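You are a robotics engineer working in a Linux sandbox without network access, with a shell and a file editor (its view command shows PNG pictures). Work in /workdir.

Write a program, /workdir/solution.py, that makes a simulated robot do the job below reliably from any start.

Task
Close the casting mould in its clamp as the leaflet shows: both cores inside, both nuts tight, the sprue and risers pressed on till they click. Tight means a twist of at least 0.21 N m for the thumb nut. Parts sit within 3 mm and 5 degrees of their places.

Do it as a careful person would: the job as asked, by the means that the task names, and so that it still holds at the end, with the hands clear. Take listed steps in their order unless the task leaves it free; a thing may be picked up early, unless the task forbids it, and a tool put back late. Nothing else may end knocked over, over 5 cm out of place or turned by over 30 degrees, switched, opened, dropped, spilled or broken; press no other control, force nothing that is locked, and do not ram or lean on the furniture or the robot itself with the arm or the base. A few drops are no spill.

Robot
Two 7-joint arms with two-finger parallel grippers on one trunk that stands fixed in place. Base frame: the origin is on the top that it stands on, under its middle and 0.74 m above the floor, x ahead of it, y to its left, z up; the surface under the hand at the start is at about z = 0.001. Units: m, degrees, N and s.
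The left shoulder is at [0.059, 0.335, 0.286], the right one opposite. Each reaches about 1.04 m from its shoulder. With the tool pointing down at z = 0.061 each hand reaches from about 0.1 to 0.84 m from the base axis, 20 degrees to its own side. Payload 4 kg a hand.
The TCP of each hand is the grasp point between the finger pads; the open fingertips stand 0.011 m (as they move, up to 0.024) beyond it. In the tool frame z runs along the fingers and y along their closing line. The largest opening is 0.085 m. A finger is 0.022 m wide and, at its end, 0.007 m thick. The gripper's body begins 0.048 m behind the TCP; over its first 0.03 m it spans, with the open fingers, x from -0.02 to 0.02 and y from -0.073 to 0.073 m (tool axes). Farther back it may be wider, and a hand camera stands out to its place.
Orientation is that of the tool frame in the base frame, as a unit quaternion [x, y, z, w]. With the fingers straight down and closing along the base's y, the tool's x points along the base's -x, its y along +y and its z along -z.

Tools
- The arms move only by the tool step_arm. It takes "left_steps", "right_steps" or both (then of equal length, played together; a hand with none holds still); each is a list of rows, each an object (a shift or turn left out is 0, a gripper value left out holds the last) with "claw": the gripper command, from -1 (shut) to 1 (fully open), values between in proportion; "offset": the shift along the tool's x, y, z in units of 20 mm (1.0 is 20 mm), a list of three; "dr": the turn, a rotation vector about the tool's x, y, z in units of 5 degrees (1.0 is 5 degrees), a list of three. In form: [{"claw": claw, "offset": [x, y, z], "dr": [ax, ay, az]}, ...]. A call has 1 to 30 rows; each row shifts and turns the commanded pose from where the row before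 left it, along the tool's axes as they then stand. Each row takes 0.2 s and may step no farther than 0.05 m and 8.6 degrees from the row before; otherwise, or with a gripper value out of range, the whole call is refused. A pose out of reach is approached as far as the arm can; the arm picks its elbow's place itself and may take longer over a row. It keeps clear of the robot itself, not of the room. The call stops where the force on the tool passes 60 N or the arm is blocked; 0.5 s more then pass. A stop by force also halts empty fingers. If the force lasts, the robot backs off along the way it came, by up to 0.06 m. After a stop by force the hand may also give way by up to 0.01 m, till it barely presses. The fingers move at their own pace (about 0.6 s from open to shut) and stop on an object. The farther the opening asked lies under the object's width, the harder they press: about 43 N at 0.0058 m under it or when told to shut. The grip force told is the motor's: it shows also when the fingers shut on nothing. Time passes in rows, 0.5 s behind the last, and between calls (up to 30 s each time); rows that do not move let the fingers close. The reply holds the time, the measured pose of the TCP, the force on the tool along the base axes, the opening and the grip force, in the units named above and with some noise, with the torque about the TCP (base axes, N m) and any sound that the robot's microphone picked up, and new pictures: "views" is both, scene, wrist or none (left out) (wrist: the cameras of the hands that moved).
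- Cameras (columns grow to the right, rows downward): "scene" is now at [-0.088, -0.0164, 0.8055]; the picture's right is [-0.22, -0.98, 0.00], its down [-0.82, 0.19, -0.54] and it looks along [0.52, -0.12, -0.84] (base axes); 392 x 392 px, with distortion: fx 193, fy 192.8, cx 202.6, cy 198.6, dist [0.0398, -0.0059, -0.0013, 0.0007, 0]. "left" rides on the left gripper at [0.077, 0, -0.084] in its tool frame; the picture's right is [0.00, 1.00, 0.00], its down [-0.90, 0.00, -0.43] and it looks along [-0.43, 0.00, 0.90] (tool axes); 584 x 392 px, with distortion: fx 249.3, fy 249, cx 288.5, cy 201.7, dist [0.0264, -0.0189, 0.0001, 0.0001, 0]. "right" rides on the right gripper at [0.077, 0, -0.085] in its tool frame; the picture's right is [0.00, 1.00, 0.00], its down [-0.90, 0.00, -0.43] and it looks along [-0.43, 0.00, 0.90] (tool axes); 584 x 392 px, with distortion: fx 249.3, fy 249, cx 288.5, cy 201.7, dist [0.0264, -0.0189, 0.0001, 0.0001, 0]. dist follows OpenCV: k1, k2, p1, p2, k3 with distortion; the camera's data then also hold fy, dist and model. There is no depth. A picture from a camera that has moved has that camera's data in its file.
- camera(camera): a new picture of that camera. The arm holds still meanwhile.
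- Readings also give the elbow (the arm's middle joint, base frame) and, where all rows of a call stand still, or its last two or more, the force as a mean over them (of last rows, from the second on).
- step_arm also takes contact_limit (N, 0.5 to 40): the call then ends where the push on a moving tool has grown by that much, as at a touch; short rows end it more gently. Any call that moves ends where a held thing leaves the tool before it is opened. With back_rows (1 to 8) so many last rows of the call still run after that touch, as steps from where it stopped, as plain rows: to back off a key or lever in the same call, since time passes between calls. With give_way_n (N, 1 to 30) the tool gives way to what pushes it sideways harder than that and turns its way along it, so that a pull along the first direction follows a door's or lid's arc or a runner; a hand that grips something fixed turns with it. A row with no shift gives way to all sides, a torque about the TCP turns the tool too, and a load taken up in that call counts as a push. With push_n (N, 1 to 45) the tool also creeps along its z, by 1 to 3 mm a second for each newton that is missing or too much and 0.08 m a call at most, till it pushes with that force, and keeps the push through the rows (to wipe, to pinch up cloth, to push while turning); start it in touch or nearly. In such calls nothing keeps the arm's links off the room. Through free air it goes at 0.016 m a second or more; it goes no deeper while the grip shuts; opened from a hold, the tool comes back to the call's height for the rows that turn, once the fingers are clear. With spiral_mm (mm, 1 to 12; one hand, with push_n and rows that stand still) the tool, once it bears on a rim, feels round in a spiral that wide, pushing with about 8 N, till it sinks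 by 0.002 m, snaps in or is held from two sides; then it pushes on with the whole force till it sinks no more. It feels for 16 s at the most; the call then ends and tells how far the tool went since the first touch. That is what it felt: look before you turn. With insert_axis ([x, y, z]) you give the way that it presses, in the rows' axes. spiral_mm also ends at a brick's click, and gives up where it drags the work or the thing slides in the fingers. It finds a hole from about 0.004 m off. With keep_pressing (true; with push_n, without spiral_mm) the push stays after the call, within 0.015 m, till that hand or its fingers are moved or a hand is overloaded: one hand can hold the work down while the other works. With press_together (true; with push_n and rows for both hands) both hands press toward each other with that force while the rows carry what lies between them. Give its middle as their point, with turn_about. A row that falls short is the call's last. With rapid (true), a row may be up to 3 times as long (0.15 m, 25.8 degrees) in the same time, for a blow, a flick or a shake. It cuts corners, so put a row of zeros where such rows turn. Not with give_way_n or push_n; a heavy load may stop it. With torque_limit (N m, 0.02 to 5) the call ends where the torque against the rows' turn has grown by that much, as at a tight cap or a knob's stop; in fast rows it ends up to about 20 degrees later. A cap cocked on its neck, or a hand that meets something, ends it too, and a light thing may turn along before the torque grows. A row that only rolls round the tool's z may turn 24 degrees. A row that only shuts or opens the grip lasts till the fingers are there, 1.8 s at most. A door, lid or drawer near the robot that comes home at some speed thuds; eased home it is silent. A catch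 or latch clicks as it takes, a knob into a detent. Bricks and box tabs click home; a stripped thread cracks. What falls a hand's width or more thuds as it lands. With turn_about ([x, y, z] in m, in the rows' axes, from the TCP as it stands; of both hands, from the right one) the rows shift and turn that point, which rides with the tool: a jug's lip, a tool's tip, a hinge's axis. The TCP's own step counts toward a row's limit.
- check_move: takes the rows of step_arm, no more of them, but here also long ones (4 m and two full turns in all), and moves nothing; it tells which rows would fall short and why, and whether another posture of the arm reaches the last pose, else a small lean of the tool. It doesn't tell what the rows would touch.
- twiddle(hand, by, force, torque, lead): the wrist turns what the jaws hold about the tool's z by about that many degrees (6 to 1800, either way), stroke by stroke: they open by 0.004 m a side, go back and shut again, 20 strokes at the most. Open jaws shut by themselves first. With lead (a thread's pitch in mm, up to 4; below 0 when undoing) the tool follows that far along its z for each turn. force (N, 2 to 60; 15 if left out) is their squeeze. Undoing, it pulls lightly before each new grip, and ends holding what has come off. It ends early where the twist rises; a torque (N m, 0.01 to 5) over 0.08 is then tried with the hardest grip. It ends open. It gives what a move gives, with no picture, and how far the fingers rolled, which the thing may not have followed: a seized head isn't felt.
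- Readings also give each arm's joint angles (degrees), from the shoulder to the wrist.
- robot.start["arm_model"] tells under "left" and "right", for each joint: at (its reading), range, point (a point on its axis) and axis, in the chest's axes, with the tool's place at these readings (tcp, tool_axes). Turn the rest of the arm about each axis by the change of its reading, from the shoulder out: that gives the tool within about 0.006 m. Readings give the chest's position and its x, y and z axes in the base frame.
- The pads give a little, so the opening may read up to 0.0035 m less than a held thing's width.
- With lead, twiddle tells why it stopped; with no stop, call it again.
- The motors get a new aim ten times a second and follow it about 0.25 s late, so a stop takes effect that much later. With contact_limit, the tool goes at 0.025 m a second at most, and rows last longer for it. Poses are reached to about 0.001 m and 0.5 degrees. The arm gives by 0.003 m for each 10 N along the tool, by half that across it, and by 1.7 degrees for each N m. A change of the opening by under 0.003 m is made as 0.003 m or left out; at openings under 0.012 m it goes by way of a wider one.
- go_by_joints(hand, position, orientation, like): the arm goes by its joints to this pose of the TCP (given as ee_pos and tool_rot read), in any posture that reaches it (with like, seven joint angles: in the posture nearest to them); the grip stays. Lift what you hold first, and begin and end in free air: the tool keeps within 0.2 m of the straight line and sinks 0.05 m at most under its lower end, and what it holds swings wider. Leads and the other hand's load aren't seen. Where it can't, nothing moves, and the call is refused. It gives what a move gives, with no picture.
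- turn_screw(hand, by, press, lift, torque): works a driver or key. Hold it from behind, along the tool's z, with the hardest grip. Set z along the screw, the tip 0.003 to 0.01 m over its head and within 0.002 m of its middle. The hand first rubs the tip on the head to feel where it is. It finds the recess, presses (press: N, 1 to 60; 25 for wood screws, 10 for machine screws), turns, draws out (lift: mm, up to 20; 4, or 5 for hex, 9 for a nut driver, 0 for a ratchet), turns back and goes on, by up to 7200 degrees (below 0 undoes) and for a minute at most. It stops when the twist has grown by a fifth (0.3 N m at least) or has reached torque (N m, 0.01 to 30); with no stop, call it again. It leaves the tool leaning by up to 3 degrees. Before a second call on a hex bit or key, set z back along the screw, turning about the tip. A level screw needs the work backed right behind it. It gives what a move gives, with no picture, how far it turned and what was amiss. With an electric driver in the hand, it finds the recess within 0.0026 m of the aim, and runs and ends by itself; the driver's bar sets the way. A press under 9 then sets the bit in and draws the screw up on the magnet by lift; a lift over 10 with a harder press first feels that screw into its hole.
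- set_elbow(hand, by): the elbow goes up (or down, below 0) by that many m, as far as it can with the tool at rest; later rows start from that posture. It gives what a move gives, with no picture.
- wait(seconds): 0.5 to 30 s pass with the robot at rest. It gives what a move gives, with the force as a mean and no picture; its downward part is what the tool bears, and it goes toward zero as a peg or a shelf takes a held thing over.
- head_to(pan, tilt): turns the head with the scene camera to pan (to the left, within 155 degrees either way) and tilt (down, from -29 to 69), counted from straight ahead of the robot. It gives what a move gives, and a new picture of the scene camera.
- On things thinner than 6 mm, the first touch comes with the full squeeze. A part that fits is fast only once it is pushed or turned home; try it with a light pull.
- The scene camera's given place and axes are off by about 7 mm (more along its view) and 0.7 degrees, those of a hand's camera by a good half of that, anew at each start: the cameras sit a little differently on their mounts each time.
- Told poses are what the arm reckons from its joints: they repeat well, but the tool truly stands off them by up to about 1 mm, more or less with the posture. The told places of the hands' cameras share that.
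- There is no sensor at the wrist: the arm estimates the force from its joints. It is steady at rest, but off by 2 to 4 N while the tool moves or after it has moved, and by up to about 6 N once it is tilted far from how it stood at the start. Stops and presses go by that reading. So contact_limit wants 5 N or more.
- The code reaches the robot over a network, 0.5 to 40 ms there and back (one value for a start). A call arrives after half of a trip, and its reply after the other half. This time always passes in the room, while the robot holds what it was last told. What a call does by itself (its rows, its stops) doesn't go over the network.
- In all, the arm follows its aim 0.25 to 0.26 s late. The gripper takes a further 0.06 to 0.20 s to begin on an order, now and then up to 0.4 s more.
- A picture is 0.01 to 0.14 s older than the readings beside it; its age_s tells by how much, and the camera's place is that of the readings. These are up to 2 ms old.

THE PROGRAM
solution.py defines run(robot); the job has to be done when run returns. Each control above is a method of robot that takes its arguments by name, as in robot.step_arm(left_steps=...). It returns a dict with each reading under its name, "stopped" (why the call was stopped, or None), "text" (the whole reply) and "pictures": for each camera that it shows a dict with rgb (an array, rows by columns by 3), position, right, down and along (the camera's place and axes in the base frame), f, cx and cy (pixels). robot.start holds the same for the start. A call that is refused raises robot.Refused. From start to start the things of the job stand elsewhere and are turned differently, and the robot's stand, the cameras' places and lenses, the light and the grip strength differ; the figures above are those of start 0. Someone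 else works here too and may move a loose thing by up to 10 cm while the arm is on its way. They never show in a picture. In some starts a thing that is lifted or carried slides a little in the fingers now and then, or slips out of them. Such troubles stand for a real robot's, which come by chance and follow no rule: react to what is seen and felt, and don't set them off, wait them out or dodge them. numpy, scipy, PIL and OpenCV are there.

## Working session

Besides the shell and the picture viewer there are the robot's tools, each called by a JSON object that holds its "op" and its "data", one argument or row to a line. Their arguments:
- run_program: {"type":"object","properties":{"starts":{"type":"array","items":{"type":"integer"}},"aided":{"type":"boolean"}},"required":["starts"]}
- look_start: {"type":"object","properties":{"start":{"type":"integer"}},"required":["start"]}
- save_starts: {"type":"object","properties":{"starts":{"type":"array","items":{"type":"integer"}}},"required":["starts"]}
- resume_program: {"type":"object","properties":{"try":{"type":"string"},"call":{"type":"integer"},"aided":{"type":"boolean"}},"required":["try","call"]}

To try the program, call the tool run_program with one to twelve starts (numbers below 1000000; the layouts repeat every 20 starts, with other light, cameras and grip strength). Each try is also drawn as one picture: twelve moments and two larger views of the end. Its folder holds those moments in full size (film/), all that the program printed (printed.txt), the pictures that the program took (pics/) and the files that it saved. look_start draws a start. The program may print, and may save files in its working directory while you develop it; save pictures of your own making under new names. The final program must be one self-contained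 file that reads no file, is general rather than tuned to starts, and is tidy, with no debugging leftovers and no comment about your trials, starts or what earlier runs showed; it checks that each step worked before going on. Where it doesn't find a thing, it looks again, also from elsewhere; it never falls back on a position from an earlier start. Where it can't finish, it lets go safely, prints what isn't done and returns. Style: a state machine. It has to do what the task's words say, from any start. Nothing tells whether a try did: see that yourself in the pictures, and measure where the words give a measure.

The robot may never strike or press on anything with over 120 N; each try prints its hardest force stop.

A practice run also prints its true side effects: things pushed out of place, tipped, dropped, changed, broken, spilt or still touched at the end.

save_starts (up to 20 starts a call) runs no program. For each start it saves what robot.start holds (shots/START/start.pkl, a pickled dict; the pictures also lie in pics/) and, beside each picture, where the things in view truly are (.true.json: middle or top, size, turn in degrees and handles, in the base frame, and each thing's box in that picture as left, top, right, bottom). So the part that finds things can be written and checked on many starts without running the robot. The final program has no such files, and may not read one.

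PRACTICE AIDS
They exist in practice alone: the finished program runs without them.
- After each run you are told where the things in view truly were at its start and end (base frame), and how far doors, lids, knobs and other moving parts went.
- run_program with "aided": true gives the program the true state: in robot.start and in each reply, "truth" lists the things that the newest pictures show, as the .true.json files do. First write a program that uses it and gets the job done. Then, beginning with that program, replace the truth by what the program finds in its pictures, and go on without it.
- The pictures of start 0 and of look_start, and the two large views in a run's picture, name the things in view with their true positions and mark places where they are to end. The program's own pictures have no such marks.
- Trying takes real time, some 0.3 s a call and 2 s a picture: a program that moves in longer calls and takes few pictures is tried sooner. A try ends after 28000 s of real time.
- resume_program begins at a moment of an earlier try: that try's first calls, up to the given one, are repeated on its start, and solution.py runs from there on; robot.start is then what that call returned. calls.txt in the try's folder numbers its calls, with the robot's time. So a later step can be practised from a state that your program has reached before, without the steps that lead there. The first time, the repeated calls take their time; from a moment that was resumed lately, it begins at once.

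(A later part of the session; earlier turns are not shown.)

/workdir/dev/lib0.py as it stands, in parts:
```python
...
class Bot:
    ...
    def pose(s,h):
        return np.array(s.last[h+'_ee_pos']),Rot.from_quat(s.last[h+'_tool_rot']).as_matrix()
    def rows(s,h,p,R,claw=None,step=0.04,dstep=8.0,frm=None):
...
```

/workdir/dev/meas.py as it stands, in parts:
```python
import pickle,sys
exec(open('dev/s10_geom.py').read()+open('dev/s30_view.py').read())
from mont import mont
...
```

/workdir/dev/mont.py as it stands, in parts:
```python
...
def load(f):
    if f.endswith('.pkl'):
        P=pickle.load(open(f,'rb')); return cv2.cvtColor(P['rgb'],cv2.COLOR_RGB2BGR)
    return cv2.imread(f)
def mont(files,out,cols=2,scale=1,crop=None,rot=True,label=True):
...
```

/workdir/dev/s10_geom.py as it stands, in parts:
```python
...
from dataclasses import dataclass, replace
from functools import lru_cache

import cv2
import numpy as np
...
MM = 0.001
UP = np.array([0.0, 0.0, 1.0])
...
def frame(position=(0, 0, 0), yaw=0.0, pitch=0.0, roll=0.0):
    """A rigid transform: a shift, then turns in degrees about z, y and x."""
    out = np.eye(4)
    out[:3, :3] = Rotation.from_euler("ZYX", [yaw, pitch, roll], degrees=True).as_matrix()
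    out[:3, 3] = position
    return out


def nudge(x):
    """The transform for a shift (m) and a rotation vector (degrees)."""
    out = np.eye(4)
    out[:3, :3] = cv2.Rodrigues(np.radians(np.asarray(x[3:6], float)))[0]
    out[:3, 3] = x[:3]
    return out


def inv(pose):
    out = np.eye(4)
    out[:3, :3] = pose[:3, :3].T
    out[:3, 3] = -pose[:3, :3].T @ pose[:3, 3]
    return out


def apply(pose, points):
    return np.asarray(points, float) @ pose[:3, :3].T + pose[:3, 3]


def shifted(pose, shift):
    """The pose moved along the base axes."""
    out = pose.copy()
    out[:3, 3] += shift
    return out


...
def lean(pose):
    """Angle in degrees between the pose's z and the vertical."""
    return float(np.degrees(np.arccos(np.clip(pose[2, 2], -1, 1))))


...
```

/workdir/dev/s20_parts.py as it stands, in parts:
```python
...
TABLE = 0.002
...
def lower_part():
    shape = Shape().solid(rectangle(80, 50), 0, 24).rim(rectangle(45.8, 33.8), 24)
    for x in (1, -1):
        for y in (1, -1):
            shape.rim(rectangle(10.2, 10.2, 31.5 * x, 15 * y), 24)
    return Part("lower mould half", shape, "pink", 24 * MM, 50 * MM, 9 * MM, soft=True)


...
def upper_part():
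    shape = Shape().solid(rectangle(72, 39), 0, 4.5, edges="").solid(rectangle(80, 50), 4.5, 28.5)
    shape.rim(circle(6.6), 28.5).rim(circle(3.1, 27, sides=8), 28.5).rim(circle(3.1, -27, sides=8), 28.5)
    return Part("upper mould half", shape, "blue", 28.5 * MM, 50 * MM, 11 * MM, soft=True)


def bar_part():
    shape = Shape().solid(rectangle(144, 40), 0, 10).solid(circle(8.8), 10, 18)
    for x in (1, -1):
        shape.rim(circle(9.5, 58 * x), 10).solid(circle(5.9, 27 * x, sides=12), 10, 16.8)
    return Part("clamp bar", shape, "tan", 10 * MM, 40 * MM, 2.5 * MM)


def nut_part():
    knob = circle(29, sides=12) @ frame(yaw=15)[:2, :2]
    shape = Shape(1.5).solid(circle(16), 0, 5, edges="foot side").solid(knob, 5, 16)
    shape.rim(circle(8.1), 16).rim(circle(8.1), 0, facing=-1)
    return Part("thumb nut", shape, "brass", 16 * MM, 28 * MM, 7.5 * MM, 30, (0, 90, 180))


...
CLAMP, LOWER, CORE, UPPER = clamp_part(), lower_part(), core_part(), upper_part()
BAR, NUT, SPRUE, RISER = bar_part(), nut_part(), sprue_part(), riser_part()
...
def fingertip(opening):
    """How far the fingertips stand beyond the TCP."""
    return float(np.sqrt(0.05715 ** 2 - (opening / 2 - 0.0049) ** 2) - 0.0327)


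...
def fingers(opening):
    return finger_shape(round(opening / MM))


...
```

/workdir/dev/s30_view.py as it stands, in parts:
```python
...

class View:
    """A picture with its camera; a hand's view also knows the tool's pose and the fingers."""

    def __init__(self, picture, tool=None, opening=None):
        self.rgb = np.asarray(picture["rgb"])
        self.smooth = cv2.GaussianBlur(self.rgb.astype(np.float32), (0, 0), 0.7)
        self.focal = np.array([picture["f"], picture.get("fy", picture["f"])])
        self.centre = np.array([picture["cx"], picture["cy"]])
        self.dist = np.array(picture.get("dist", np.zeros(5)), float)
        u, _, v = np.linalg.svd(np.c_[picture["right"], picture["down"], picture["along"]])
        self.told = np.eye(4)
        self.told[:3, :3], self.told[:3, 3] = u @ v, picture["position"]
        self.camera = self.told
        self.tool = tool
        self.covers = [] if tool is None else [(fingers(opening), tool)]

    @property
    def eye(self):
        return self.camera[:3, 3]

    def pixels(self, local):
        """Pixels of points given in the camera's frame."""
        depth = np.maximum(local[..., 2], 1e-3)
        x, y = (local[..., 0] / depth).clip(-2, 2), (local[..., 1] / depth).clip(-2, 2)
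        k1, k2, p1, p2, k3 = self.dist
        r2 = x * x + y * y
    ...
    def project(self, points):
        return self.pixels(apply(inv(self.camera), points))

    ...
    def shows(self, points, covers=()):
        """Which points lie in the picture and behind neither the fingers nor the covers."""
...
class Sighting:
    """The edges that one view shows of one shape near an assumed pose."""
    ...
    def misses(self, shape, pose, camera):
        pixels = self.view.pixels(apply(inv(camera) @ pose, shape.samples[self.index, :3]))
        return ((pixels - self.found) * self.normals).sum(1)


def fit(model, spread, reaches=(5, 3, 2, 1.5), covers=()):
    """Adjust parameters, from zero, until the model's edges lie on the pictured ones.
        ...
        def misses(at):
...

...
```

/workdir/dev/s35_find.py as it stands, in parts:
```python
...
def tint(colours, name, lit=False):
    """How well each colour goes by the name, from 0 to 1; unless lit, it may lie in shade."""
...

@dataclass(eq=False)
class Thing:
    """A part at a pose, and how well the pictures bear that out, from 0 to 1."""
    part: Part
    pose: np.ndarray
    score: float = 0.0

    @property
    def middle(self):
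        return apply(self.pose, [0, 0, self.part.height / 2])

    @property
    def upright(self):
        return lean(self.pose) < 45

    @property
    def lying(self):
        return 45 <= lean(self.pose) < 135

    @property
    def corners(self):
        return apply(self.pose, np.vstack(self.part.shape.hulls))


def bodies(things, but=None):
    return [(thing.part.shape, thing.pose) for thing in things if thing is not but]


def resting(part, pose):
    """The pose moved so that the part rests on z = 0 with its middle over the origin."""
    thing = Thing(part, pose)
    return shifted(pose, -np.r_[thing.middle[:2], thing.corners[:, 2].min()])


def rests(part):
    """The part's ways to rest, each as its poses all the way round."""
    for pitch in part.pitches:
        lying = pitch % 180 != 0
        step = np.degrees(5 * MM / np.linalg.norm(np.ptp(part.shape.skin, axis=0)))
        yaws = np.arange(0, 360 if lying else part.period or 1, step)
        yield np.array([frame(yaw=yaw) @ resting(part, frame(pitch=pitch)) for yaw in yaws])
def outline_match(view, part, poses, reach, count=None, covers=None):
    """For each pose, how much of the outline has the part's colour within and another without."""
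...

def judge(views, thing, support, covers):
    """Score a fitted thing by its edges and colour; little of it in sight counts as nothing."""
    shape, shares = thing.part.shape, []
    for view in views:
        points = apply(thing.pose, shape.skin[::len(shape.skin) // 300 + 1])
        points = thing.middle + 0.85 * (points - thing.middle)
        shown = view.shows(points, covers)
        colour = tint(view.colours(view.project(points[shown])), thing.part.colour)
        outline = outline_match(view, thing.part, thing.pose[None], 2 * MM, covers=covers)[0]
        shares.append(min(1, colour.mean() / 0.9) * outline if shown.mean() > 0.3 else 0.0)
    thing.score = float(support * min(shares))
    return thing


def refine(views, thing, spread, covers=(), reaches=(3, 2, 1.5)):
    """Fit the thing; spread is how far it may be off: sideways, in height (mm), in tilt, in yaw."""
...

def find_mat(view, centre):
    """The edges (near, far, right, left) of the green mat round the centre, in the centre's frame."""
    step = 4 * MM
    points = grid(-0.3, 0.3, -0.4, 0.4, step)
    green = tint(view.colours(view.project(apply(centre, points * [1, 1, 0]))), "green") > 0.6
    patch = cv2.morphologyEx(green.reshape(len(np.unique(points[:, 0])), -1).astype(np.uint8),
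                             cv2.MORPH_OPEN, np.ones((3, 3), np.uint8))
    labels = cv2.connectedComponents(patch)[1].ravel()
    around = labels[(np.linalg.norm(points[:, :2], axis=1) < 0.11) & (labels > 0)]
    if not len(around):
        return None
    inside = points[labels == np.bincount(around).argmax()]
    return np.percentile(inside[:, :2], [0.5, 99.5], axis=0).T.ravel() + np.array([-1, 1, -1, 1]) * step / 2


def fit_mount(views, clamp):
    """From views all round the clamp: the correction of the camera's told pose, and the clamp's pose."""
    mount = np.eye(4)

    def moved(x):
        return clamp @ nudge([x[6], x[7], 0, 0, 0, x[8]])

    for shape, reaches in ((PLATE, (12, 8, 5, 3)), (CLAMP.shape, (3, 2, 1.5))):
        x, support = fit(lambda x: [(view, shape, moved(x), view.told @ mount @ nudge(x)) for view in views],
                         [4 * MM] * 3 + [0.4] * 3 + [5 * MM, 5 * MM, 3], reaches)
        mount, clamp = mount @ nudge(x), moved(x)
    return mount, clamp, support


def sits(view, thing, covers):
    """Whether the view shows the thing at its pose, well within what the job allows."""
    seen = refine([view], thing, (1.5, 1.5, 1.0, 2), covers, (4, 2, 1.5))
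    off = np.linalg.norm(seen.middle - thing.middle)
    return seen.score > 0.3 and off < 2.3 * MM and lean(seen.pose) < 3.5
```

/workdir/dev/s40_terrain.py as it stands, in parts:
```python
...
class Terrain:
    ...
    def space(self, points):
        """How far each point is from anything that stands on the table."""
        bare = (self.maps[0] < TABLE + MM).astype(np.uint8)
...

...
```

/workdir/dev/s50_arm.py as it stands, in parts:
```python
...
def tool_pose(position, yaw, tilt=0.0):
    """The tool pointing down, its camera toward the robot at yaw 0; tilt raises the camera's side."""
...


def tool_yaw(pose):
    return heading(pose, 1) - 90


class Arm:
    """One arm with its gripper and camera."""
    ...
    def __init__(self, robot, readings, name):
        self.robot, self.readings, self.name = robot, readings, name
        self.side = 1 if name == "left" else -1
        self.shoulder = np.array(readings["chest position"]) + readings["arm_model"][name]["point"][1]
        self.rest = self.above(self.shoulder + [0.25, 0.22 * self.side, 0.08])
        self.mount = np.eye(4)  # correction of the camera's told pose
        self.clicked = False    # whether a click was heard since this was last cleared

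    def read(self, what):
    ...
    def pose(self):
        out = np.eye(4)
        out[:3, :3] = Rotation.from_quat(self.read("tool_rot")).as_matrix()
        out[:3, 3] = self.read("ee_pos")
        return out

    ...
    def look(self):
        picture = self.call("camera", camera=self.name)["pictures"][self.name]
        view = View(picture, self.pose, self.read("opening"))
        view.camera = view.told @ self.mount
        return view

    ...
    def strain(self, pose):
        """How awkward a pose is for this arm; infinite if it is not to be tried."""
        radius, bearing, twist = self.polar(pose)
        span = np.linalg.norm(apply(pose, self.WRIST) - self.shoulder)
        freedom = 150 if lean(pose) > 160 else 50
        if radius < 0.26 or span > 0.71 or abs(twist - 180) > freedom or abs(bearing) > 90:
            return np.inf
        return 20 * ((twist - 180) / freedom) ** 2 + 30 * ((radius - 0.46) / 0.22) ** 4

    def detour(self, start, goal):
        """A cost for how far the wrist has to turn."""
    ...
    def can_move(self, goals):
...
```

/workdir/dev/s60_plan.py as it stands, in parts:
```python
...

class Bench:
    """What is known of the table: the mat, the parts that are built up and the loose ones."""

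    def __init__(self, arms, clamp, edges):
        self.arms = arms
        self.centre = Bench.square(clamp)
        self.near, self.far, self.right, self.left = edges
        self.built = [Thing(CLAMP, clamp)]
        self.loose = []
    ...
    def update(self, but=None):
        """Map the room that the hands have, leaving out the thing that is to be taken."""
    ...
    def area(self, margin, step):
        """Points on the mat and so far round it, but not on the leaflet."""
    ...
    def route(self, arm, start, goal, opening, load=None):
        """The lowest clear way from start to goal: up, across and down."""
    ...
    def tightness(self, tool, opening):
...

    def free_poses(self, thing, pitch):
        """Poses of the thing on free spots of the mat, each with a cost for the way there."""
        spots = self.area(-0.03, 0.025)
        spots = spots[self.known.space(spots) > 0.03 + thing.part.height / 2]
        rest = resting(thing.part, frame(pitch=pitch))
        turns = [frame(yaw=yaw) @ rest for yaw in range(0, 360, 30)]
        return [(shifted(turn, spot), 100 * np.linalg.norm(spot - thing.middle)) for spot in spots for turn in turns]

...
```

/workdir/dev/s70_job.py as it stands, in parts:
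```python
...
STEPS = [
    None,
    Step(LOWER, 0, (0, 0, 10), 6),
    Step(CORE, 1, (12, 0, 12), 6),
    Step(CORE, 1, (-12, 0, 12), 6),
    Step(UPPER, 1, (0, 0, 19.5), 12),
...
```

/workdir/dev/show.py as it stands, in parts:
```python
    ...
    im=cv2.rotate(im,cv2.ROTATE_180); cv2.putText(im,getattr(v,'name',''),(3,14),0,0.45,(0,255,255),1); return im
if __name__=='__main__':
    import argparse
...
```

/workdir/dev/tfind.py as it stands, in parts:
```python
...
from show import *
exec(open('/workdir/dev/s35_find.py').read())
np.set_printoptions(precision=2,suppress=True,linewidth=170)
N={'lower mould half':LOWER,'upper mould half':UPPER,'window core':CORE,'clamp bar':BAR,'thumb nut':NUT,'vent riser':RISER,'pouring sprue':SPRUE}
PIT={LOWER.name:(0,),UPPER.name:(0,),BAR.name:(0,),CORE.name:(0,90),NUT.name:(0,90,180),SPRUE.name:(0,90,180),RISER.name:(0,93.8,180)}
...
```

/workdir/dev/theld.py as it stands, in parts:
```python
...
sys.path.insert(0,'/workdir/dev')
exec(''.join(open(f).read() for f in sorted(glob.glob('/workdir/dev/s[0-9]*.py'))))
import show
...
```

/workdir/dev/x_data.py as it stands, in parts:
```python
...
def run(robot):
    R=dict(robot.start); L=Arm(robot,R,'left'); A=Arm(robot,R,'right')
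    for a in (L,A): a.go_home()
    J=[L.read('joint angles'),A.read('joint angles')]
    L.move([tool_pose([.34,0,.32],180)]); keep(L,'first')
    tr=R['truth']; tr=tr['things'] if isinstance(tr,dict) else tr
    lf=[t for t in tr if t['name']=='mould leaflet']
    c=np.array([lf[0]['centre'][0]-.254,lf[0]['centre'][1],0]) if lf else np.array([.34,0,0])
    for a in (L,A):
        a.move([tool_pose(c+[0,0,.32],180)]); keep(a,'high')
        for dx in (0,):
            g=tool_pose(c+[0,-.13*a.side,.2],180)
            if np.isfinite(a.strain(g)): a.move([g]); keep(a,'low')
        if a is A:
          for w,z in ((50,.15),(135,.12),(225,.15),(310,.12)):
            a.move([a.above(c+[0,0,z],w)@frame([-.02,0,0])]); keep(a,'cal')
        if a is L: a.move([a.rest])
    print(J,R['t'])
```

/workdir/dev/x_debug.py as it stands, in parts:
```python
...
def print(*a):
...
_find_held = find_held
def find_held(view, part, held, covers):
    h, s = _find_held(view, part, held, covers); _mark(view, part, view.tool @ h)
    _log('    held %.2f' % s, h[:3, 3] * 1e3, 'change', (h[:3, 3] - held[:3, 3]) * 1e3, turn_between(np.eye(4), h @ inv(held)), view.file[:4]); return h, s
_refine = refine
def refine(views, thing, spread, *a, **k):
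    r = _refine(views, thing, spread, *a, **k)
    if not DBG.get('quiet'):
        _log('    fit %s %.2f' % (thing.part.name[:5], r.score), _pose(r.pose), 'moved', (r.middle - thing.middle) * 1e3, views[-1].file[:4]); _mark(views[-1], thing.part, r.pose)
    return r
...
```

View /workdir/a.png

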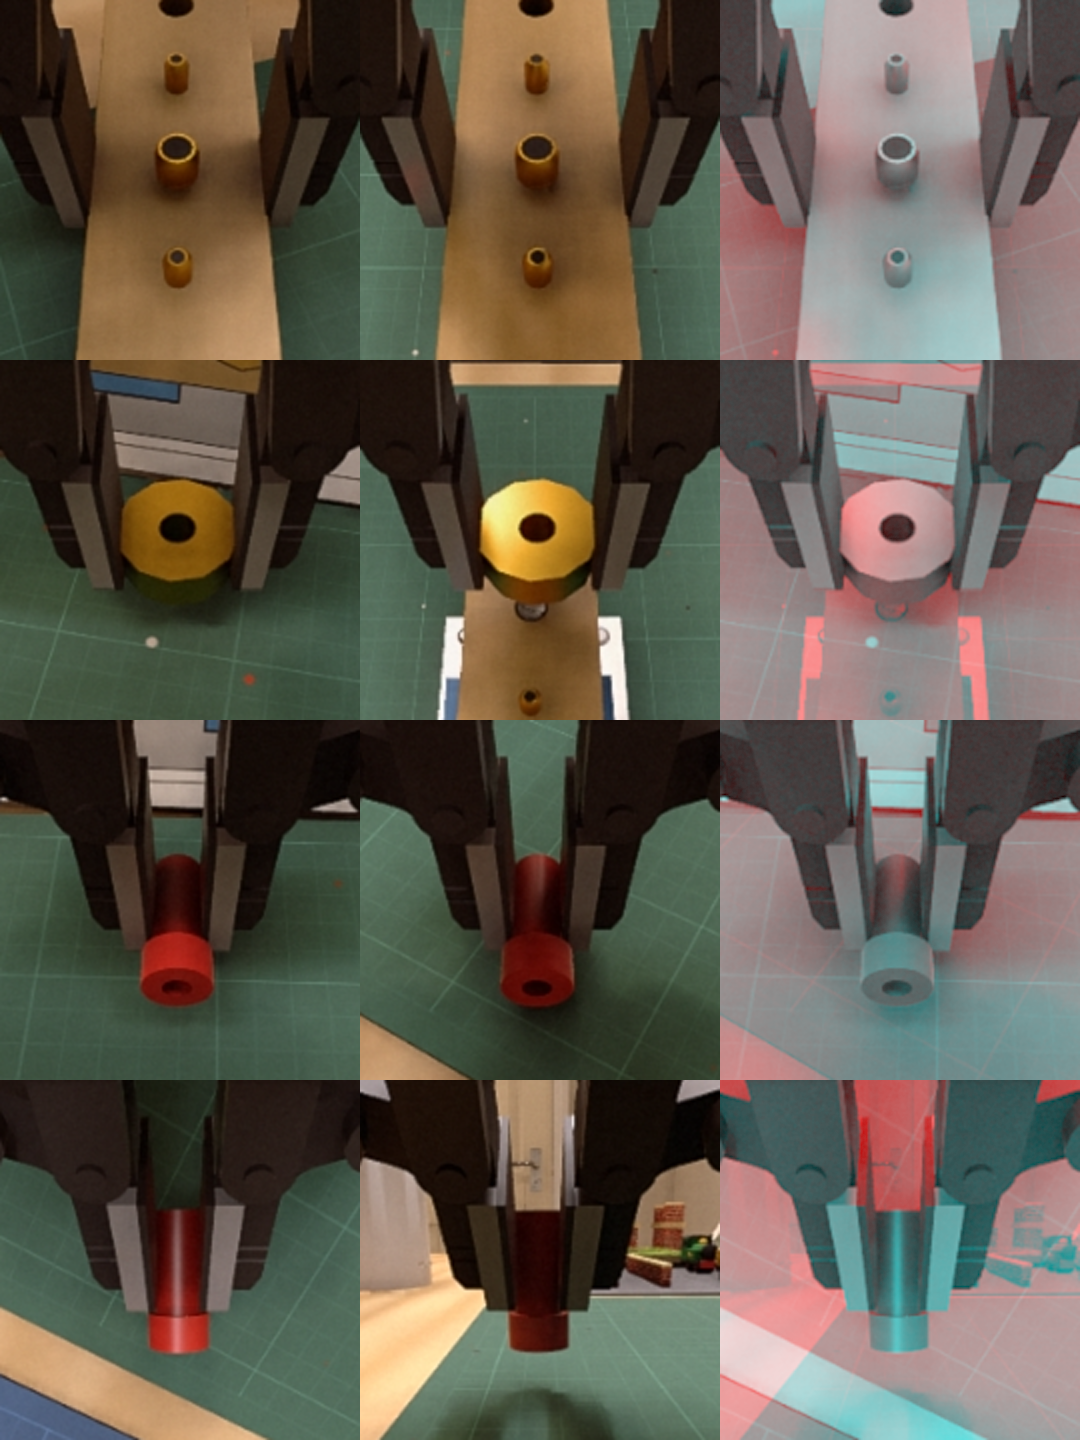

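```bash
cd /workdir/runs && python3 - <<'E'
import glob,pickle,numpy as np
from scipy.spatial.transform import Rotation as R
np.set_printoptions(precision=2,suppress=True,linewidth=200)
for run in ('016_start2','016_start3','016_start0','016_start1'):
  for arm in 'lr':
    D=[pickle.load(open(f,'rb')) for f in sorted(glob.glob(f'{run}/v*_{arm}.pkl'))]
    if len(D)<5: continue
    A=np.vstack([np.c_[d['tool'][:3,:3],np.eye(3)] for d in D]); y=np.concatenate([d['told'][:3,3]-d['tool'][:3,3] for d in D])
    x=np.linalg.lstsq(A,y,rcond=1e-3)[0]; res=(y-A@x).reshape(-1,3)
    rot=R.from_matrix([d['tool'][:3,:3].T@d['told'][:3,:3] for d in D]); rr=(rot*rot.mean().inv()).as_rotvec(degrees=True)
    print(run,arm,len(D),'tool',x[:3]*1e3,'base',x[3:]*1e3,'res',res.std(0)*1e3,np.abs(res).max(0)*1e3,'rot sd',rr.std(0))
    if run=='016_start2' and arm=='l':
        for d,r,q in list(zip(D,res,rr))[::6]: print('   ',d['tool'][:3,3]*1e3,'%.0f'%np.degrees(np.arctan2(d['tool'][1,1],d['tool'][0,1])),r*1e3,q)
E
```

```text
016_start2 l 110 tool [ 76.86  -0.02 -84.49] base [1.23 0.45 1.38] res [0.17 0.16 0.16] [0.55 0.45 0.52] rot sd [0.05 0.05 0.04]
    [332.9  -0.3 330.2] -90 [ 0.02  0.03 -0.07] [0.05 0.07 0.04]
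    [ 208.1 -133.1   75.9] -162 [-0.28 -0.34 -0.15] [ 0.02 -0.02  0.04]
    [ 493.9 -136.4  165.5] 117 [-0.02  0.03 -0.1 ] [-0.02  0.02 -0.02]
    [ 327.1 -146.6   78.5] -123 [-0.07  0.03  0.11] [ 0.02  0.04 -0.06]
    [338.5 -62.6 106.3] -10 [-0.04  0.2   0.15] [-0.01  0.05  0.  ]
    [339.5  53.2 122.9] 0 [-0.19  0.14 -0.14] [-0.09  0.02  0.02]
    [319.6  -4.5 321.9] -90 [ 0.05 -0.09 -0.12] [-0.01  0.01  0.01]
    [ 293.4 -191.2   65.2] -150 [-0.    0.3   0.09] [-0.04 -0.01  0.02]
    [337.7  -5.6 127.9] -135 [-0.15 -0.14 -0.29] [ 0.03 -0.04  0.06]
    [ 351.6 -205.4   40.4] -150 [-0.02 -0.45  0.2 ] [ 0.   -0.01 -0.04]
    [203.2  14.4  69.8] -179 [ 0.12  0.01 -0.07] [-0.03 -0.05  0.02]
    [256.6 -43.5  79.6] -152 [ 0.22 -0.34 -0.16] [ 0.05 -0.08  0.02]
    [233.6 -90.2  79.5] -83 [-0.1  -0.14  0.18] [-0.01 -0.01  0.07]
    [ 298.9 -165.4  221.5] -90 [-0.05  0.07 -0.02] [-0.05  0.09 -0.06]
    [311.   -5.2 165.9] -40 [ 0.07  0.12 -0.21] [-0.02 -0.06  0.09]
    [309.  -51.6 119.8] 138 [-0.05 -0.   -0.29] [-0.03  0.01 -0.02]
    [311.1  47.2 191.2] -135 [-0.23  0.28  0.36] [ 0.06  0.03 -0.02]
    [238.2 -55.6  88.9] -90 [-0.19  0.17  0.19] [-0.05  0.11 -0.02]
    [238.6  -5.  220.9] -90 [0.05 0.01 0.09] [0.01 0.03 0.01]
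016_start2 r 32 tool [ 76.86  -0.01 -77.58] base [ 0.35 -0.09  7.05] res [0.12 0.2  0.14] [0.3  0.46 0.29] rot sd [0.05 0.04 0.05]
016_start3 l 67 tool [ 76.82  -0.01 -85.  ] base [0.5  1.01 0.69] res [0.15 0.18 0.14] [0.39 0.52 0.36] rot sd [0.08 0.08 0.04]
016_start3 r 63 tool [ 76.88  -0.01 -85.78] base [ 0.29  0.12 -1.12] res [0.19 0.17 0.18] [0.5  0.45 0.64] rot sd [0.08 0.06 0.05]
016_start0 l 32 tool [ 76.8    0.   -77.55] base [0.43 0.83 7.95] res [0.17 0.19 0.17] [0.36 0.45 0.38] rot sd [0.04 0.05 0.05]
016_start0 r 20 tool [ 76.82  -0.04 -81.22] base [0.27 0.1  3.43] res [0.12 0.18 0.14] [0.25 0.4  0.27] rot sd [0.06 0.05 0.03]
016_start1 l 6 tool [ 76.78   0.01 -87.82] base [-0.65 -1.17 -1.91] res [0.24 0.18 0.1 ] [0.49 0.23 0.16] rot sd [0.04 0.03 0.03]
016_start1 r 14 tool [ 76.83  -0.01 -71.59] base [-0.32 -0.05 13.08] res [0.13 0.17 0.14] [0.26 0.33 0.38] rot sd [0.05 0.04 0.04]
```

```bash
cd /workdir/dev && mkdir -p ../bak/v1 && cp s[0-9]*.py x_debug.py ../bak/v1/ && python3 - <<'E'
def sub(f,a,b,n=1):
    s=open(f).read(); assert s.count(a)>=1,(f,a); open(f,'w').write(s.replace(a,b,n))
def between(f,a,b,new):
    s=open(f).read(); i=s.index(a); j=s.index(b,i) if b else len(s); open(f,'w').write(s[:i]+new+s[j:])

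sub('s10_geom.py','from functools import lru_cache\n','from functools import lru_cache\nfrom itertools import product\n')
between('s30_view.py','class View:','    @property\n    def eye','''class View:
    """A picture from a hand's camera, which rides on the tool at the mount, or else where it is told to."""

    def __init__(self, picture, tool, opening, mount=None):
        self.rgb = np.asarray(picture["rgb"])
        self.smooth = cv2.GaussianBlur(self.rgb.astype(np.float32), (0, 0), 0.7)
        self.focal = np.array([picture["f"], picture.get("fy", picture["f"])])
        self.centre = np.array([picture["cx"], picture["cy"]])
        self.dist = np.array(picture.get("dist", np.zeros(5)), float)
        if mount is None:
            u, _, v = np.linalg.svd(np.c_[picture["right"], picture["down"], picture["along"]])
            told = frame(picture["position"])
            told[:3, :3] = u @ v
            mount = inv(tool) @ told
        self.tool, self.mount, self.camera = tool, mount, tool @ mount
        self.covers = [(fingers(opening), tool)]

''')

sub('s35_find.py','''    """A part at a pose, and how well the pictures bear that out, from 0 to 1."""
    part: Part
    pose: np.ndarray
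    score: float = 0.0
''','''    """A part at a pose, and how well the pictures bear that out, from 0 to 1."""
    part: Part
    pose: np.ndarray
    score: float = 0.0     # strict: tells the part from other things
    support: float = 0.0   # lenient about shade: tells whether a known part is still there
''')
between('s35_find.py','def judge(','def refine(','''def judge(views, thing, support, covers):
    """Score a fitted thing by its edges and colour; little of it in sight counts as nothing."""
    shape, strict, lenient = thing.part.shape, [], []
    points = apply(thing.pose, shape.skin[::len(shape.skin) // 300 + 1])
    points = thing.middle + 0.85 * (points - thing.middle)
    for view in views:
        shown = view.shows(points, covers)
        colours = view.colours(view.project(points[shown]))
        share = tint(colours, thing.part.colour).mean() if shown.mean() > 0.3 else 0.0
        strict.append(min(1, share / 0.9) * outline_match(view, thing.part, thing.pose[None], 2 * MM, covers=covers)[0])
        lenient.append(min(1, share / 0.3))
    return replace(thing, score=float(support * min(strict)), support=float(support * min(lenient)))


''')
between('s35_find.py','def find_held(','def find_mat(','''def fit_held(view, part, held, spread, covers, reaches=(3, 2, 1.5)):
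    """Fit a held part's pose in the tool frame; spread is in mm and degrees along the tool's axes."""
    def pose(x):
        return slid(held, part, x)

    spread = np.array(spread) * [MM, MM, MM, 1, 1, 1]
    return pose(fit(lambda x: [(view, part.shape, view.tool @ pose(x), view.camera)], spread, reaches, covers)[0])


def slid(held, part, x):
    """A held pose after a shift and a turn between the pads."""
    pads = frame([0, 0, fingertip(part.width) - 6 * MM])
    return pads @ nudge(x) @ inv(pads) @ held


def follow_slide(view, part, held, down, covers):
    """The pose of a held part that may have slid the way down (in the tool frame) or swung."""
    def merit(pose):
        """Mainly the edges that run across the picture tell of a slide."""
        seen = Sighting(view, part.shape, view.tool @ pose, view.camera, covers, 2)
        met = np.minimum(2 * seen.weights, 1) * (np.abs(seen.misses(part.shape, view.tool @ pose, view.camera)) < 1.2)
        across = seen.normals[:, 1] ** 2 + 0.1
        return met @ across / max(across.sum(), 5)

    slides = np.array([np.r_[down * far * MM, 0, turn, 0] for far in range(-3, 19) for turn in range(-24, 25, 3)])
    starts = np.array([slid(held, part, x) for x in slides])
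    tolls = 4 * np.linalg.norm(slides[:, :3], axis=1) + 0.012 * np.abs(slides[:, 4]) + 0.04 * slides.any(1)
    outlines = 0.4 * outline_match(view, part, view.tool @ starts, 1.5 * MM) - tolls
    tried = np.flatnonzero((slides[:, 4] == 0) | (outlines > np.sort(outlines)[-25]))
    best = max(tried, key=lambda index: outlines[index] + merit(starts[index]))
    if not slides[best].any():
        return fit_held(view, part, held, [0.05, 0.05, 0.5, 0.05, 0.1, 0.05], covers)
    return fit_held(view, part, starts[best], [0.15, 0.1, 0.8, 0.1, 0.3 if slides[best, 4] == 0 else 1.5, 0.1], covers)


''')
sub('s35_find.py','view.told @ mount @ nudge(x))','view.camera @ mount @ nudge(x))')
sub('s35_find.py',"the correction of the camera's told pose, and the clamp's pose","the camera's pose on the tool, and the clamp's pose")
sub('s35_find.py','    return mount, clamp, support','    return views[0].mount @ mount, clamp, support')
sub('s35_find.py','return seen.score > 0.3 and off','return seen.support > 0.45 and off')

sub('s50_arm.py','''        self.mount = np.eye(4)  # correction of the camera's told pose
        self.clicked = False    # whether a click was heard since this was last cleared
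''','''        self.mount = None          # the camera's pose in the tool frame
        self.offset = np.zeros(3)  # makes this arm's readings agree with the other's
        self.clicked = False       # whether a click was heard since this was last cleared
''')
sub('s50_arm.py','out[:3, 3] = self.read("ee_pos")','out[:3, 3] = self.read("ee_pos") + self.offset')
sub('s50_arm.py','''        view = View(picture, self.pose, self.read("opening"))
        view.camera = view.told @ self.mount
''','''        view = View(picture, self.pose, self.read("opening"), self.mount)
        self.mount = view.mount
''')
sub('s50_arm.py','''        freedom = 150 if lean(pose) > 160 else 50
''','''        freedom = 150 - 2 * (180 - lean(pose))
''')
sub('s50_arm.py','''        return 20 * ((twist - 180) / freedom) ** 2 + 30 * ((radius - 0.46) / 0.22) ** 4
''','''        crossing = max(0, -self.side * bearing - 55)
        return 20 * ((twist - 180) / freedom) ** 2 + 30 * ((radius - 0.46) / 0.22) ** 4 + 1.5 * crossing
''')

between('s60_plan.py','@dataclass\nclass Move','class Bench:','''@dataclass
class Move:
    """One way to take a thing and put it somewhere."""
    grasp: np.ndarray       # the tool in the part's frame
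    width: float            # of the part between the jaws
    cost: float = 0
    opening: float = 0      # of the jaws before they close
    arm: Arm = None
    goal: np.ndarray = None
    into_seat: bool = False


def axial_grasps(part):
    """Grasps along an upright part's axis; they cost more when off centre or shallow."""
    aside = 16 * MM if part.period == 180 else 3 * MM
    changes = [([0, 0, 0], 0), ([aside, 0, 0], 20), ([-aside, 0, 0], 20), ([0, 0, -3.5 * MM], 45)]
    return [Move(tool_pose(UP * (part.tips + fingertip(part.width)), turn) @ frame(shift), part.width, cost)
            for turn in np.arange(0, 360, part.period or 15) for shift, cost in changes]


def any_grasps(thing):
    """Grasps from above or a little aslant, across the thing or end to end, however it rests."""
    skin, grasps = apply(thing.pose, thing.part.shape.skin), []
    tips = apply(thing.pose, [0, 0, 0.63 * thing.part.height])
    tips[2] = max(skin[:, 2].min() + 2 * MM, skin[:, 2].max() - 20 * MM)
    turns = np.arange(0, 360, 90 if thing.lying else thing.part.period or 30)
    for turn, tilt, aside in product(turns, (0, 20, -20), np.array([0, 3, -3, 6, -6]) * MM):
        tool = tool_pose(tips + UP * 11 * MM * np.sin(np.radians(abs(tilt))), tool_yaw(thing.pose) + turn, tilt)
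        tool = tool @ frame([aside, 0, 0])
        local = apply(inv(tool), skin)
        between = local[(np.abs(local[:, 0]) < 11 * MM) & (local[:, 2] < 0), 1]
        width = np.ptp(between)
        if width < 0.07:
            tool = tool @ frame([0, between.min() + width / 2, -fingertip(width)])
            endwise = width > thing.part.width + 2 * MM
            grasps.append(Move(inv(thing.pose) @ tool, width, 2 * abs(tilt) + 6 * abs(aside) / MM + 25 * endwise))
    return grasps


def leaning_grasp(thing, tilt):
    """A grasp, leaning toward the end that is to come up, for turning the thing by a right angle."""
    yaw = tool_yaw(thing.pose)
    ahead = frame(yaw=yaw)[:3, 0]
    reach = thing.corners @ ahead
    tips = thing.middle + ahead * (reach.min() + max(0.55 * np.ptp(reach), 11 * MM) - thing.middle @ ahead)
    tips[2] = thing.corners[:, 2].min() + 2.2 * MM + 11 * MM * np.sin(np.radians(tilt))
    tool = tool_pose(tips, yaw, tilt) @ frame([0, 0, -fingertip(thing.part.width)])
    return Move(inv(thing.pose) @ tool, thing.part.width, 2 * abs(tilt - 45))


''')
between('s60_plan.py','    def free_poses(',None,'''    def free_poses(self, thing, rest):
        """The thing resting that way on the roomiest spots of the mat, each with a cost for the way there."""
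        spots = self.area(-0.03, 0.025)
        room = self.known.space(spots)
        spots = spots[room > min(0.03 + np.ptp(thing.part.shape.skin, axis=0).max() / 2, room.max() - 5 * MM)]
        turns = [frame(yaw=yaw) @ resting(thing.part, rest) for yaw in range(0, 360, 30)]
        return [(shifted(turn, spot), 100 * np.linalg.norm(spot - thing.middle)) for spot in spots for turn in turns]

    def handy_poses(self, thing, active):
        """Free poses in which the thing, resting as it does, is easy to take up for its next move."""
        rest = frame(pitch=min(thing.part.pitches, key=lambda pitch: abs(pitch - lean(thing.pose))))
        poses = self.free_poses(thing, rest)
        if thing.upright:
            return poses
        grasp = leaning_grasp(Thing(thing.part, poses[0][0]), 45).grasp
        rated = [(pose, cost + min(3 * arm.strain(pose @ grasp) + 30 * (arm is not active) for arm in self.arms))
                 for pose, cost in poses]
        rated = [(pose, cost + self.wary.tightness(pose @ grasp, thing.part.width + 24 * MM))
                 for pose, cost in rated if cost < np.inf]
        return [(pose, cost) for pose, cost in rated if cost < np.inf]

    def best_moves(self, arm, thing, grasps, goals):
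        """The few cheapest moves with room for the hand among the grasps and goals."""
        picks = []
        for pick in grasps:
            tool = thing.pose @ pick.grasp
            cost = pick.cost + arm.strain(tool) + arm.detour(arm.pose, tool)
            if cost < np.inf:
                tight, opening = min((self.tightness(tool, pick.width + gap) + extra, pick.width + gap)
                                     for gap, extra in ((14 * MM, 0), (7 * MM, 30)))
                if tight < np.inf:
                    picks.append(replace(pick, cost=cost + tight, opening=opening, arm=arm))
        picks = sorted(picks, key=lambda pick: pick.cost)[:4000 // max(len(goals), 1) + 1]
        moves = [replace(pick, goal=goal, cost=pick.cost + cost + arm.strain(goal @ pick.grasp)
                         + arm.detour(thing.pose @ pick.grasp, goal @ pick.grasp))
                 for pick in picks for goal, cost in goals]
        clear = []
        for move in sorted(moves, key=lambda move: move.cost):
            if move.cost == np.inf or len(clear) >= 5 and move.cost > clear[4].cost:
                break
            move.cost += self.tightness(move.goal @ move.grasp, move.width + 9 * MM)
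            if move.cost < np.inf:
                clear = sorted(clear + [move], key=lambda move: move.cost)
        return clear[:5]

    def direct_moves(self, arm, thing, seat):
        """Moves that bring an upright thing into its seat, or turn another one by a right angle."""
        part = thing.part
        if thing.upright:
            if lean(thing.pose) > 15 or thing.pose[2, 3] > TABLE + 5 * MM:
                return []
            moves = self.best_moves(arm, thing, axial_grasps(part), [(seat @ turn, 0) for turn in part.symmetries])
            return [replace(move, into_seat=True) for move in moves]
        goals, moves = self.free_poses(thing, frame(pitch=0 if thing.lying else part.pitches[1])), []
        for turn in [np.eye(4)] if thing.lying else part.symmetries:
            same = Thing(part, thing.pose @ turn)
            found = self.best_moves(arm, same, [leaning_grasp(same, tilt) for tilt in (45, 35, 55)], goals)
            moves += [replace(move, grasp=turn @ move.grasp, goal=move.goal @ inv(turn)) for move in found]
        return moves

    def plan(self, thing, seat, active):
        """Moves for the thing, best first; where no direct one is easy, also moves to a handier place."""
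        def ranked(moves):
            return sorted(moves, key=lambda move: move.cost + 30 * (move.arm is not active))

        self.update(but=thing)
        moves = ranked(move for arm in self.arms for move in self.direct_moves(arm, thing, seat))
        if not moves or moves[0].cost > 100:
            for arm in self.arms:
                found = self.best_moves(arm, thing, any_grasps(thing), self.handy_poses(thing, arm))
                moves += [replace(move, cost=move.cost + 100) for move in found]
        return ranked(moves)

    def feasible(self, thing, move):
        """Whether the arm can go through the whole move from where it is."""
        arm, pick, load = move.arm, thing.pose @ move.grasp, apply(inv(move.grasp), thing.part.shape.skin)
        return arm.can_move(self.route(arm, arm.pose, pick, move.opening)
                            + self.route(arm, pick, move.goal @ move.grasp, move.width, load))
''')
E
cat > tplan.py <<'E'
import sys,glob,time,json,pickle
exec(''.join(open(f).read() for f in sorted(glob.glob('/workdir/dev/s[0-9]*.py'))))
NAMES={'lower mould half':LOWER,'window core':CORE,'upper mould half':UPPER,'clamp bar':BAR,'thumb nut':NUT,'vent riser':RISER,'pouring sprue':SPRUE}
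def truth_pose(t):
    part=NAMES[t['name']]
    pitch=min(part.pitches,key=lambda p:abs(p-t['tilt'])) if part not in (RISER,SPRUE) else part.pitches[1]
    yaw=t['yaw']+(180 if part is SPRUE else 0)
    return part,shifted(frame(yaw=yaw+(180 if part is RISER else 0)*1)@resting(part,frame(pitch=pitch)),[*t['centre'][:2],TABLE])
def load(s):
    T={}
    for c in ['scene','left','right']:
        for t in json.load(open(f'/workdir/shots/{s}/pics/000_{c}.true.json'))['things']: T[(t['name'],tuple(t['centre']))]=t
    st=pickle.load(open(f'/workdir/shots/{s}/start.pkl','rb'))
    leaf=[t for t in T.values() if t['name']=='mould leaflet'][0]['centre']
    arms=[Arm(None,st,n) for n in ('left','right')]
    for a in arms: put(a,a.rest)
    b=Bench(arms,frame([leaf[0]-0.254,leaf[1],TABLE],90),np.array([-166,154,-238,238])*MM)
    b.loose=[Thing(*truth_pose(t)) for t in T.values() if t['name'] in NAMES]
    return b
def put(a,pose):
    a.readings[a.name+'_ee_pos']=pose[:3,3].copy(); a.readings[a.name+'_tool_rot']=Rotation.from_matrix(pose[:3,:3]).as_quat()
def play(s):
    b=load(s); arm=b.arms[1]; out=[]; t0=time.process_time()
    for step in STEPS[1:]:
        seat=b.built[step.base].pose@frame(np.array(step.seat)*MM)
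        things=[t for t in b.loose if t.part is step.part]; line=''
        if things:
            thing=things[0]
            for _ in range(5):
                put(arm,tool_pose(apply(b.centre,[-0.02,0,0.32]),180))
                moves=b.plan(thing,seat,arm)
                if not moves: line+=' NONE(%.0f,%.0f)'%(*thing.middle[:2]*1e3,); break
                m=moves[0]
                if m.arm is not arm: put(arm,arm.rest); arm=m.arm
                kind='S' if m.into_seat else 'U' if abs(lean(m.goal)-lean(thing.pose))>45 else 'R%.0f/%.0f'%(m.width*1e3,180-lean(thing.pose@m.grasp))
                line+=' %s%s:%.0f'%(arm.name[0],kind,m.cost)
                if m.into_seat: break
                thing.pose=m.goal
            b.loose.remove(thing)
        b.built.append(Thing(step.part,seat)); out.append(step.part.name[:2]+line)
    print(s,' |'.join(out),'cpu %.0f'%(time.process_time()-t0),flush=True)
if __name__=='__main__':
    for s in sys.argv[1:]: play(int(s))
E
export OMP_NUM_THREADS=1 OPENBLAS_NUM_THREADS=1; (python3 tplan.py 0 1 2 3 4 5 6 7 8 9 > /tmp/p1.txt 2>&1 &  python3 tplan.py 10 11 12 13 14 15 16 17 18 19 > /tmp/p2.txt 2>&1; wait); cat /tmp/p1.txt /tmp/p2.txt
```

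```text
0 lo rS:30 |co rS:64 |co rS:79 |up rS:27 |cl rS:26 |th lS:29 |th lS:10 |sp lR29/20:167 lU:47 lS:18 |ri lR13/0:184 lU:49 lS:44 |ri lR13/0:181 lU:49 lS:43 cpu 4
1 lo rS:107 |co rS:38 |co |up rS:43 |cl lS:54 |th rS:52 |th rS:41 |sp rR29/0:245 rU:60 rS:17 |ri rR16/0:278 rU:63 rS:39 |ri rR13/0:186 lU:46 lS:27 cpu 3
2 lo rS:68 |co rS:234 |co rS:42 |up rS:18 |cl lS:42 |th lS:14 |th lS:40 |sp lR29/0:174 lU:47 lS:16 |ri lR35/0:211 lU:58 rS:42 |ri rR13/0:195 lU:44 lS:41 cpu 4
3 lo rS:35 |co rS:81 |co rS:30 |up rS:14 |cl rS:24 |th lS:40 |th lS:9 |sp lR29/0:161 lU:47 lS:18 |ri lR35/0:201 lU:49 lS:44 |ri lR35/20:363 rU:53 rS:42 cpu 3
4 lo rS:55 |co rS:33 |co rS:29 |up rS:65 |cl rS:44 |th rS:32 |th rS:18 |sp rR29/0:223 lU:41 lS:36 |ri lR13/20:166 lU:51 rS:60 |ri rR35/0:234 rU:62 rS:37 cpu 3
5 lo rS:37 |co rS:10 |co rS:39 |up lS:6 |cl lS:35 |th lS:4 |th lS:4 |sp lU:57 lS:12 |ri lR13/0:166 lU:46 lS:28 |ri lR35/0:178 lU:39 lS:27 cpu 3
6 lo rS:61 |co rS:30 |co rS:29 |up rS:21 |cl lS:38 |th rS:20 |th rS:9 |sp rR29/0:172 rU:45 rS:15 |ri rR13/0:209 lU:41 lS:29 |ri lR35/0:259 lU:42 lS:34 cpu 3
7 lo rS:16 |co rS:21 |co |up rS:96 |cl lS:59 |th lS:9 |th lS:49 |sp lU:90 lS:10 |ri lR13/0:186 lU:47 lS:28 |ri lR13/0:206 lU:47 lS:33 cpu 3
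8 lo rS:35 |co rS:28 |co rS:37 |up rS:15 |cl lS:45 |th lS:4 |th lS:15 |sp lR29/0:187 lU:47 lS:7 |ri lR13/0:195 rU:38 rS:26 |ri NONE(439,-75) cpu 3
9 lo rS:37 |co rS:24 |co rS:88 |up rS:135 |cl rS:76 |th rS:25 |th rS:5 |sp rR29/0:173 rU:44 rS:9 |ri rR13/0:242 rU:45 rS:29 |ri rR13/0:198 rU:45 rS:27 cpu 4
Traceback (most recent call last):
  File "/workdir/dev/tplan.py", line 43, in <module>
    for s in sys.argv[1:]: play(int(s))
                           ~~~~^^^^^^^^
  File "/workdir/dev/tplan.py", line 23, in play
    b=load(s); arm=b.arms[1]; out=[]; t0=time.process_time()
  File "/workdir/dev/tplan.py", line 14, in load
    leaf=[t for t in T.values() if t['name']=='mould leaflet'][0]['centre']
         ~~~~~~~~~~~~~~~~~~~~~~~~~~~~~~~~~~~~~~~~~~~~~~~~~~~~~^^^
IndexError: list index out of range
```

```bash
cd /workdir/dev && python3 - <<'E'
s=open('tplan.py').read()
s=s.replace("""    leaf=[t for t in T.values() if t['name']=='mould leaflet'][0]['centre']
""","""    REF={'mould leaflet':(0.592,-0.005),'model coal wagon':(0.368,0.325),'loft floor':(0.393,-0.346),'model railway signal':(0.443,0.349),'sluice gate':(0.298,-0.326),'scenic mill base':(0.323,-0.631),'scenic river base':(0.343,0.635)}
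    t=sorted([t for t in T.values() if t['name'] in REF],key=lambda t:t['name']=='mould leaflet')[0]
    leaf=np.array(t['centre'][:2])-REF[t['name']]+REF['mould leaflet']
""")
open('tplan.py','w').write(s)
E
export OMP_NUM_THREADS=1 OPENBLAS_NUM_THREADS=1; (python3 tplan.py 8 10 11 12 13 14 > /tmp/p1.txt 2>&1 &  python3 tplan.py 15 16 17 18 19 > /tmp/p2.txt 2>&1; wait); cat /tmp/p1.txt /tmp/p2.txt; cd ..; python3 tab.py | grep -A12 "== 8 " | cut -c1-80
```

```text
8 lo rS:35 |co rS:12 |co rS:37 |up rS:15 |cl lS:45 |th lS:4 |th lS:16 |sp rR29/0:163 lU:45 lS:6 |ri lR13/0:193 rU:33 rS:30 |ri NONE(439,-75) cpu 3
10 lo rS:48 |co rS:19 |co rS:26 |up rS:38 |cl lS:57 |th lS:35 |th lS:15 |sp lR40/0:240 rU:43 rS:17 |ri rR13/0:172 rU:45 rS:29 |ri rR13/0:187 rU:45 rS:30 cpu 4
11 lo rS:31 |co rS:9 |co lS:96 |up rS:82 |cl lS:46 |th lS:15 |th lS:5 |sp lR29/0:135 lU:37 lS:12 |ri lR13/0:191 lU:39 lS:28 |ri lR13/0:141 lU:39 lS:28 cpu 4
12 lo NONE(448,-5) |co rS:12 |co rS:28 |up rS:26 |cl rS:16 |th lS:32 |th lS:29 |sp lR29/0:168 lU:47 lS:17 |ri rR35/0:226 rU:58 rS:41 |ri rR13/0:174 lU:44 lS:43 cpu 3
13 lo rS:37 |co rS:16 |co rS:25 |up rS:39 |cl rS:32 |th lS:60 |th lS:17 |sp rR29/0:192 lU:42 lS:17 |ri rR13/0:190 rU:58 rS:41 |ri rR13/0:206 rU:69 lS:43 cpu 3
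14 lo rS:23 |co rS:25 |co rS:35 |up rS:44 |cl lS:82 |th lS:22 |th lS:44 |sp lR40/0:214 lU:45 lS:10 |ri lR13/0:206 lU:50 lS:30 |ri cpu 2
15 lo rS:87 |co rS:15 |co rS:38 |up rS:37 |cl rS:32 |th rS:26 |th rS:7 |sp rR29/0:184 rU:64 rS:17 |ri lR13/0:199 lU:55 rS:49 |ri lR13/0:200 lU:55 rS:46 cpu 3
16 lo rS:115 |co rS:19 |co rS:55 |up rS:60 |cl lS:52 |th lS:35 |th lS:23 |sp lR29/0:157 lU:47 lS:32 |ri lR13/0:203 lU:50 rS:59 |ri NONE(355,27) cpu 3
17 lo rS:55 |co rS:14 |co rS:46 |up rS:46 |cl rS:64 |th rS:35 |th rS:8 |sp rR29/0:175 lU:37 lS:22 |ri lR13/0:176 lU:49 rS:49 |ri lR35/0:249 lU:50 lS:41 cpu 3
18 lo NONE(417,163) |co lS:51 |co lS:103 |up lS:53 |cl lS:33 |th rS:26 |th rS:5 |sp rR29/0:166 lU:34 lS:12 |ri lR13/0:181 lU:39 lS:28 |ri lR35/20:353 lU:46 lS:27 cpu 4
19 lo rS:42 |co rS:26 |co |up rS:50 |cl rS:38 |th rS:5 |th rS:11 |sp lU:68 lS:15 |ri lR13/0:163 lU:39 lS:30 |ri lR35/0:202 lU:39 lS:29 cpu 3
== 8 [0.3561, 0.1216, 0.3806] [0.4704, -0.273, 0.28] [4.4, 63.5] [-0.0001, 0.000
  clamp bar         [0.227, -0.167, 0.011] y   -7 t  0  
  lower mould half  [0.29, 0.128, 0.014] y  -30 t  0  
  mould leaflet     [0.647, -0.011, 0.133] y  -89 t  0  
  pouring sprue     [0.44, -0.18, 0.017] y -176 t 90  
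  thumb nut         [0.28, -0.084, 0.01] y -174 t  0  
  thumb nut         [0.463, 0.046, 0.01] y -157 t  0  
  upper mould half  [0.444, 0.115, 0.016] y   13 t  0  
  vent riser        [0.439, -0.075, 0.009] y -122 t 94  
  vent riser        [0.489, -0.039, 0.009] y   40 t 94  
  window core       [0.403, -0.241, 0.014] y   66 t  0  
  window core       [0.49, -0.112, 0.014] y  -54 t  0  
== 9 [0.4382, 0.1415, 0.2814] [0.4101, -0.2089, 0.3796] [-12.7, 56.9] [0.0003, -
```

```bash
cd /workdir/dev && cat > tmap.py <<'E'
exec(open('/workdir/dev/tplan.py').read().split("if __name__")[0])
from mont import mont
ims=[]
for s in map(int,sys.argv[1:]):
    b=load(s); b.update()
    m=b.wary.maps[0][150:750,380:1100][::-1,::-1]
    im=cv2.applyColorMap(np.clip(m*2500,0,255).astype(np.uint8),cv2.COLORMAP_TURBO); cv2.putText(im,str(s),(5,590),0,1,(255,255,255),2)
    ims.append(cv2.resize(im,None,fx=.8,fy=.8))
mont(ims,'/workdir/a.png',2,rot=False)
E
python3 tmap.py 8 12 16 18
```

```text
(no output)
```

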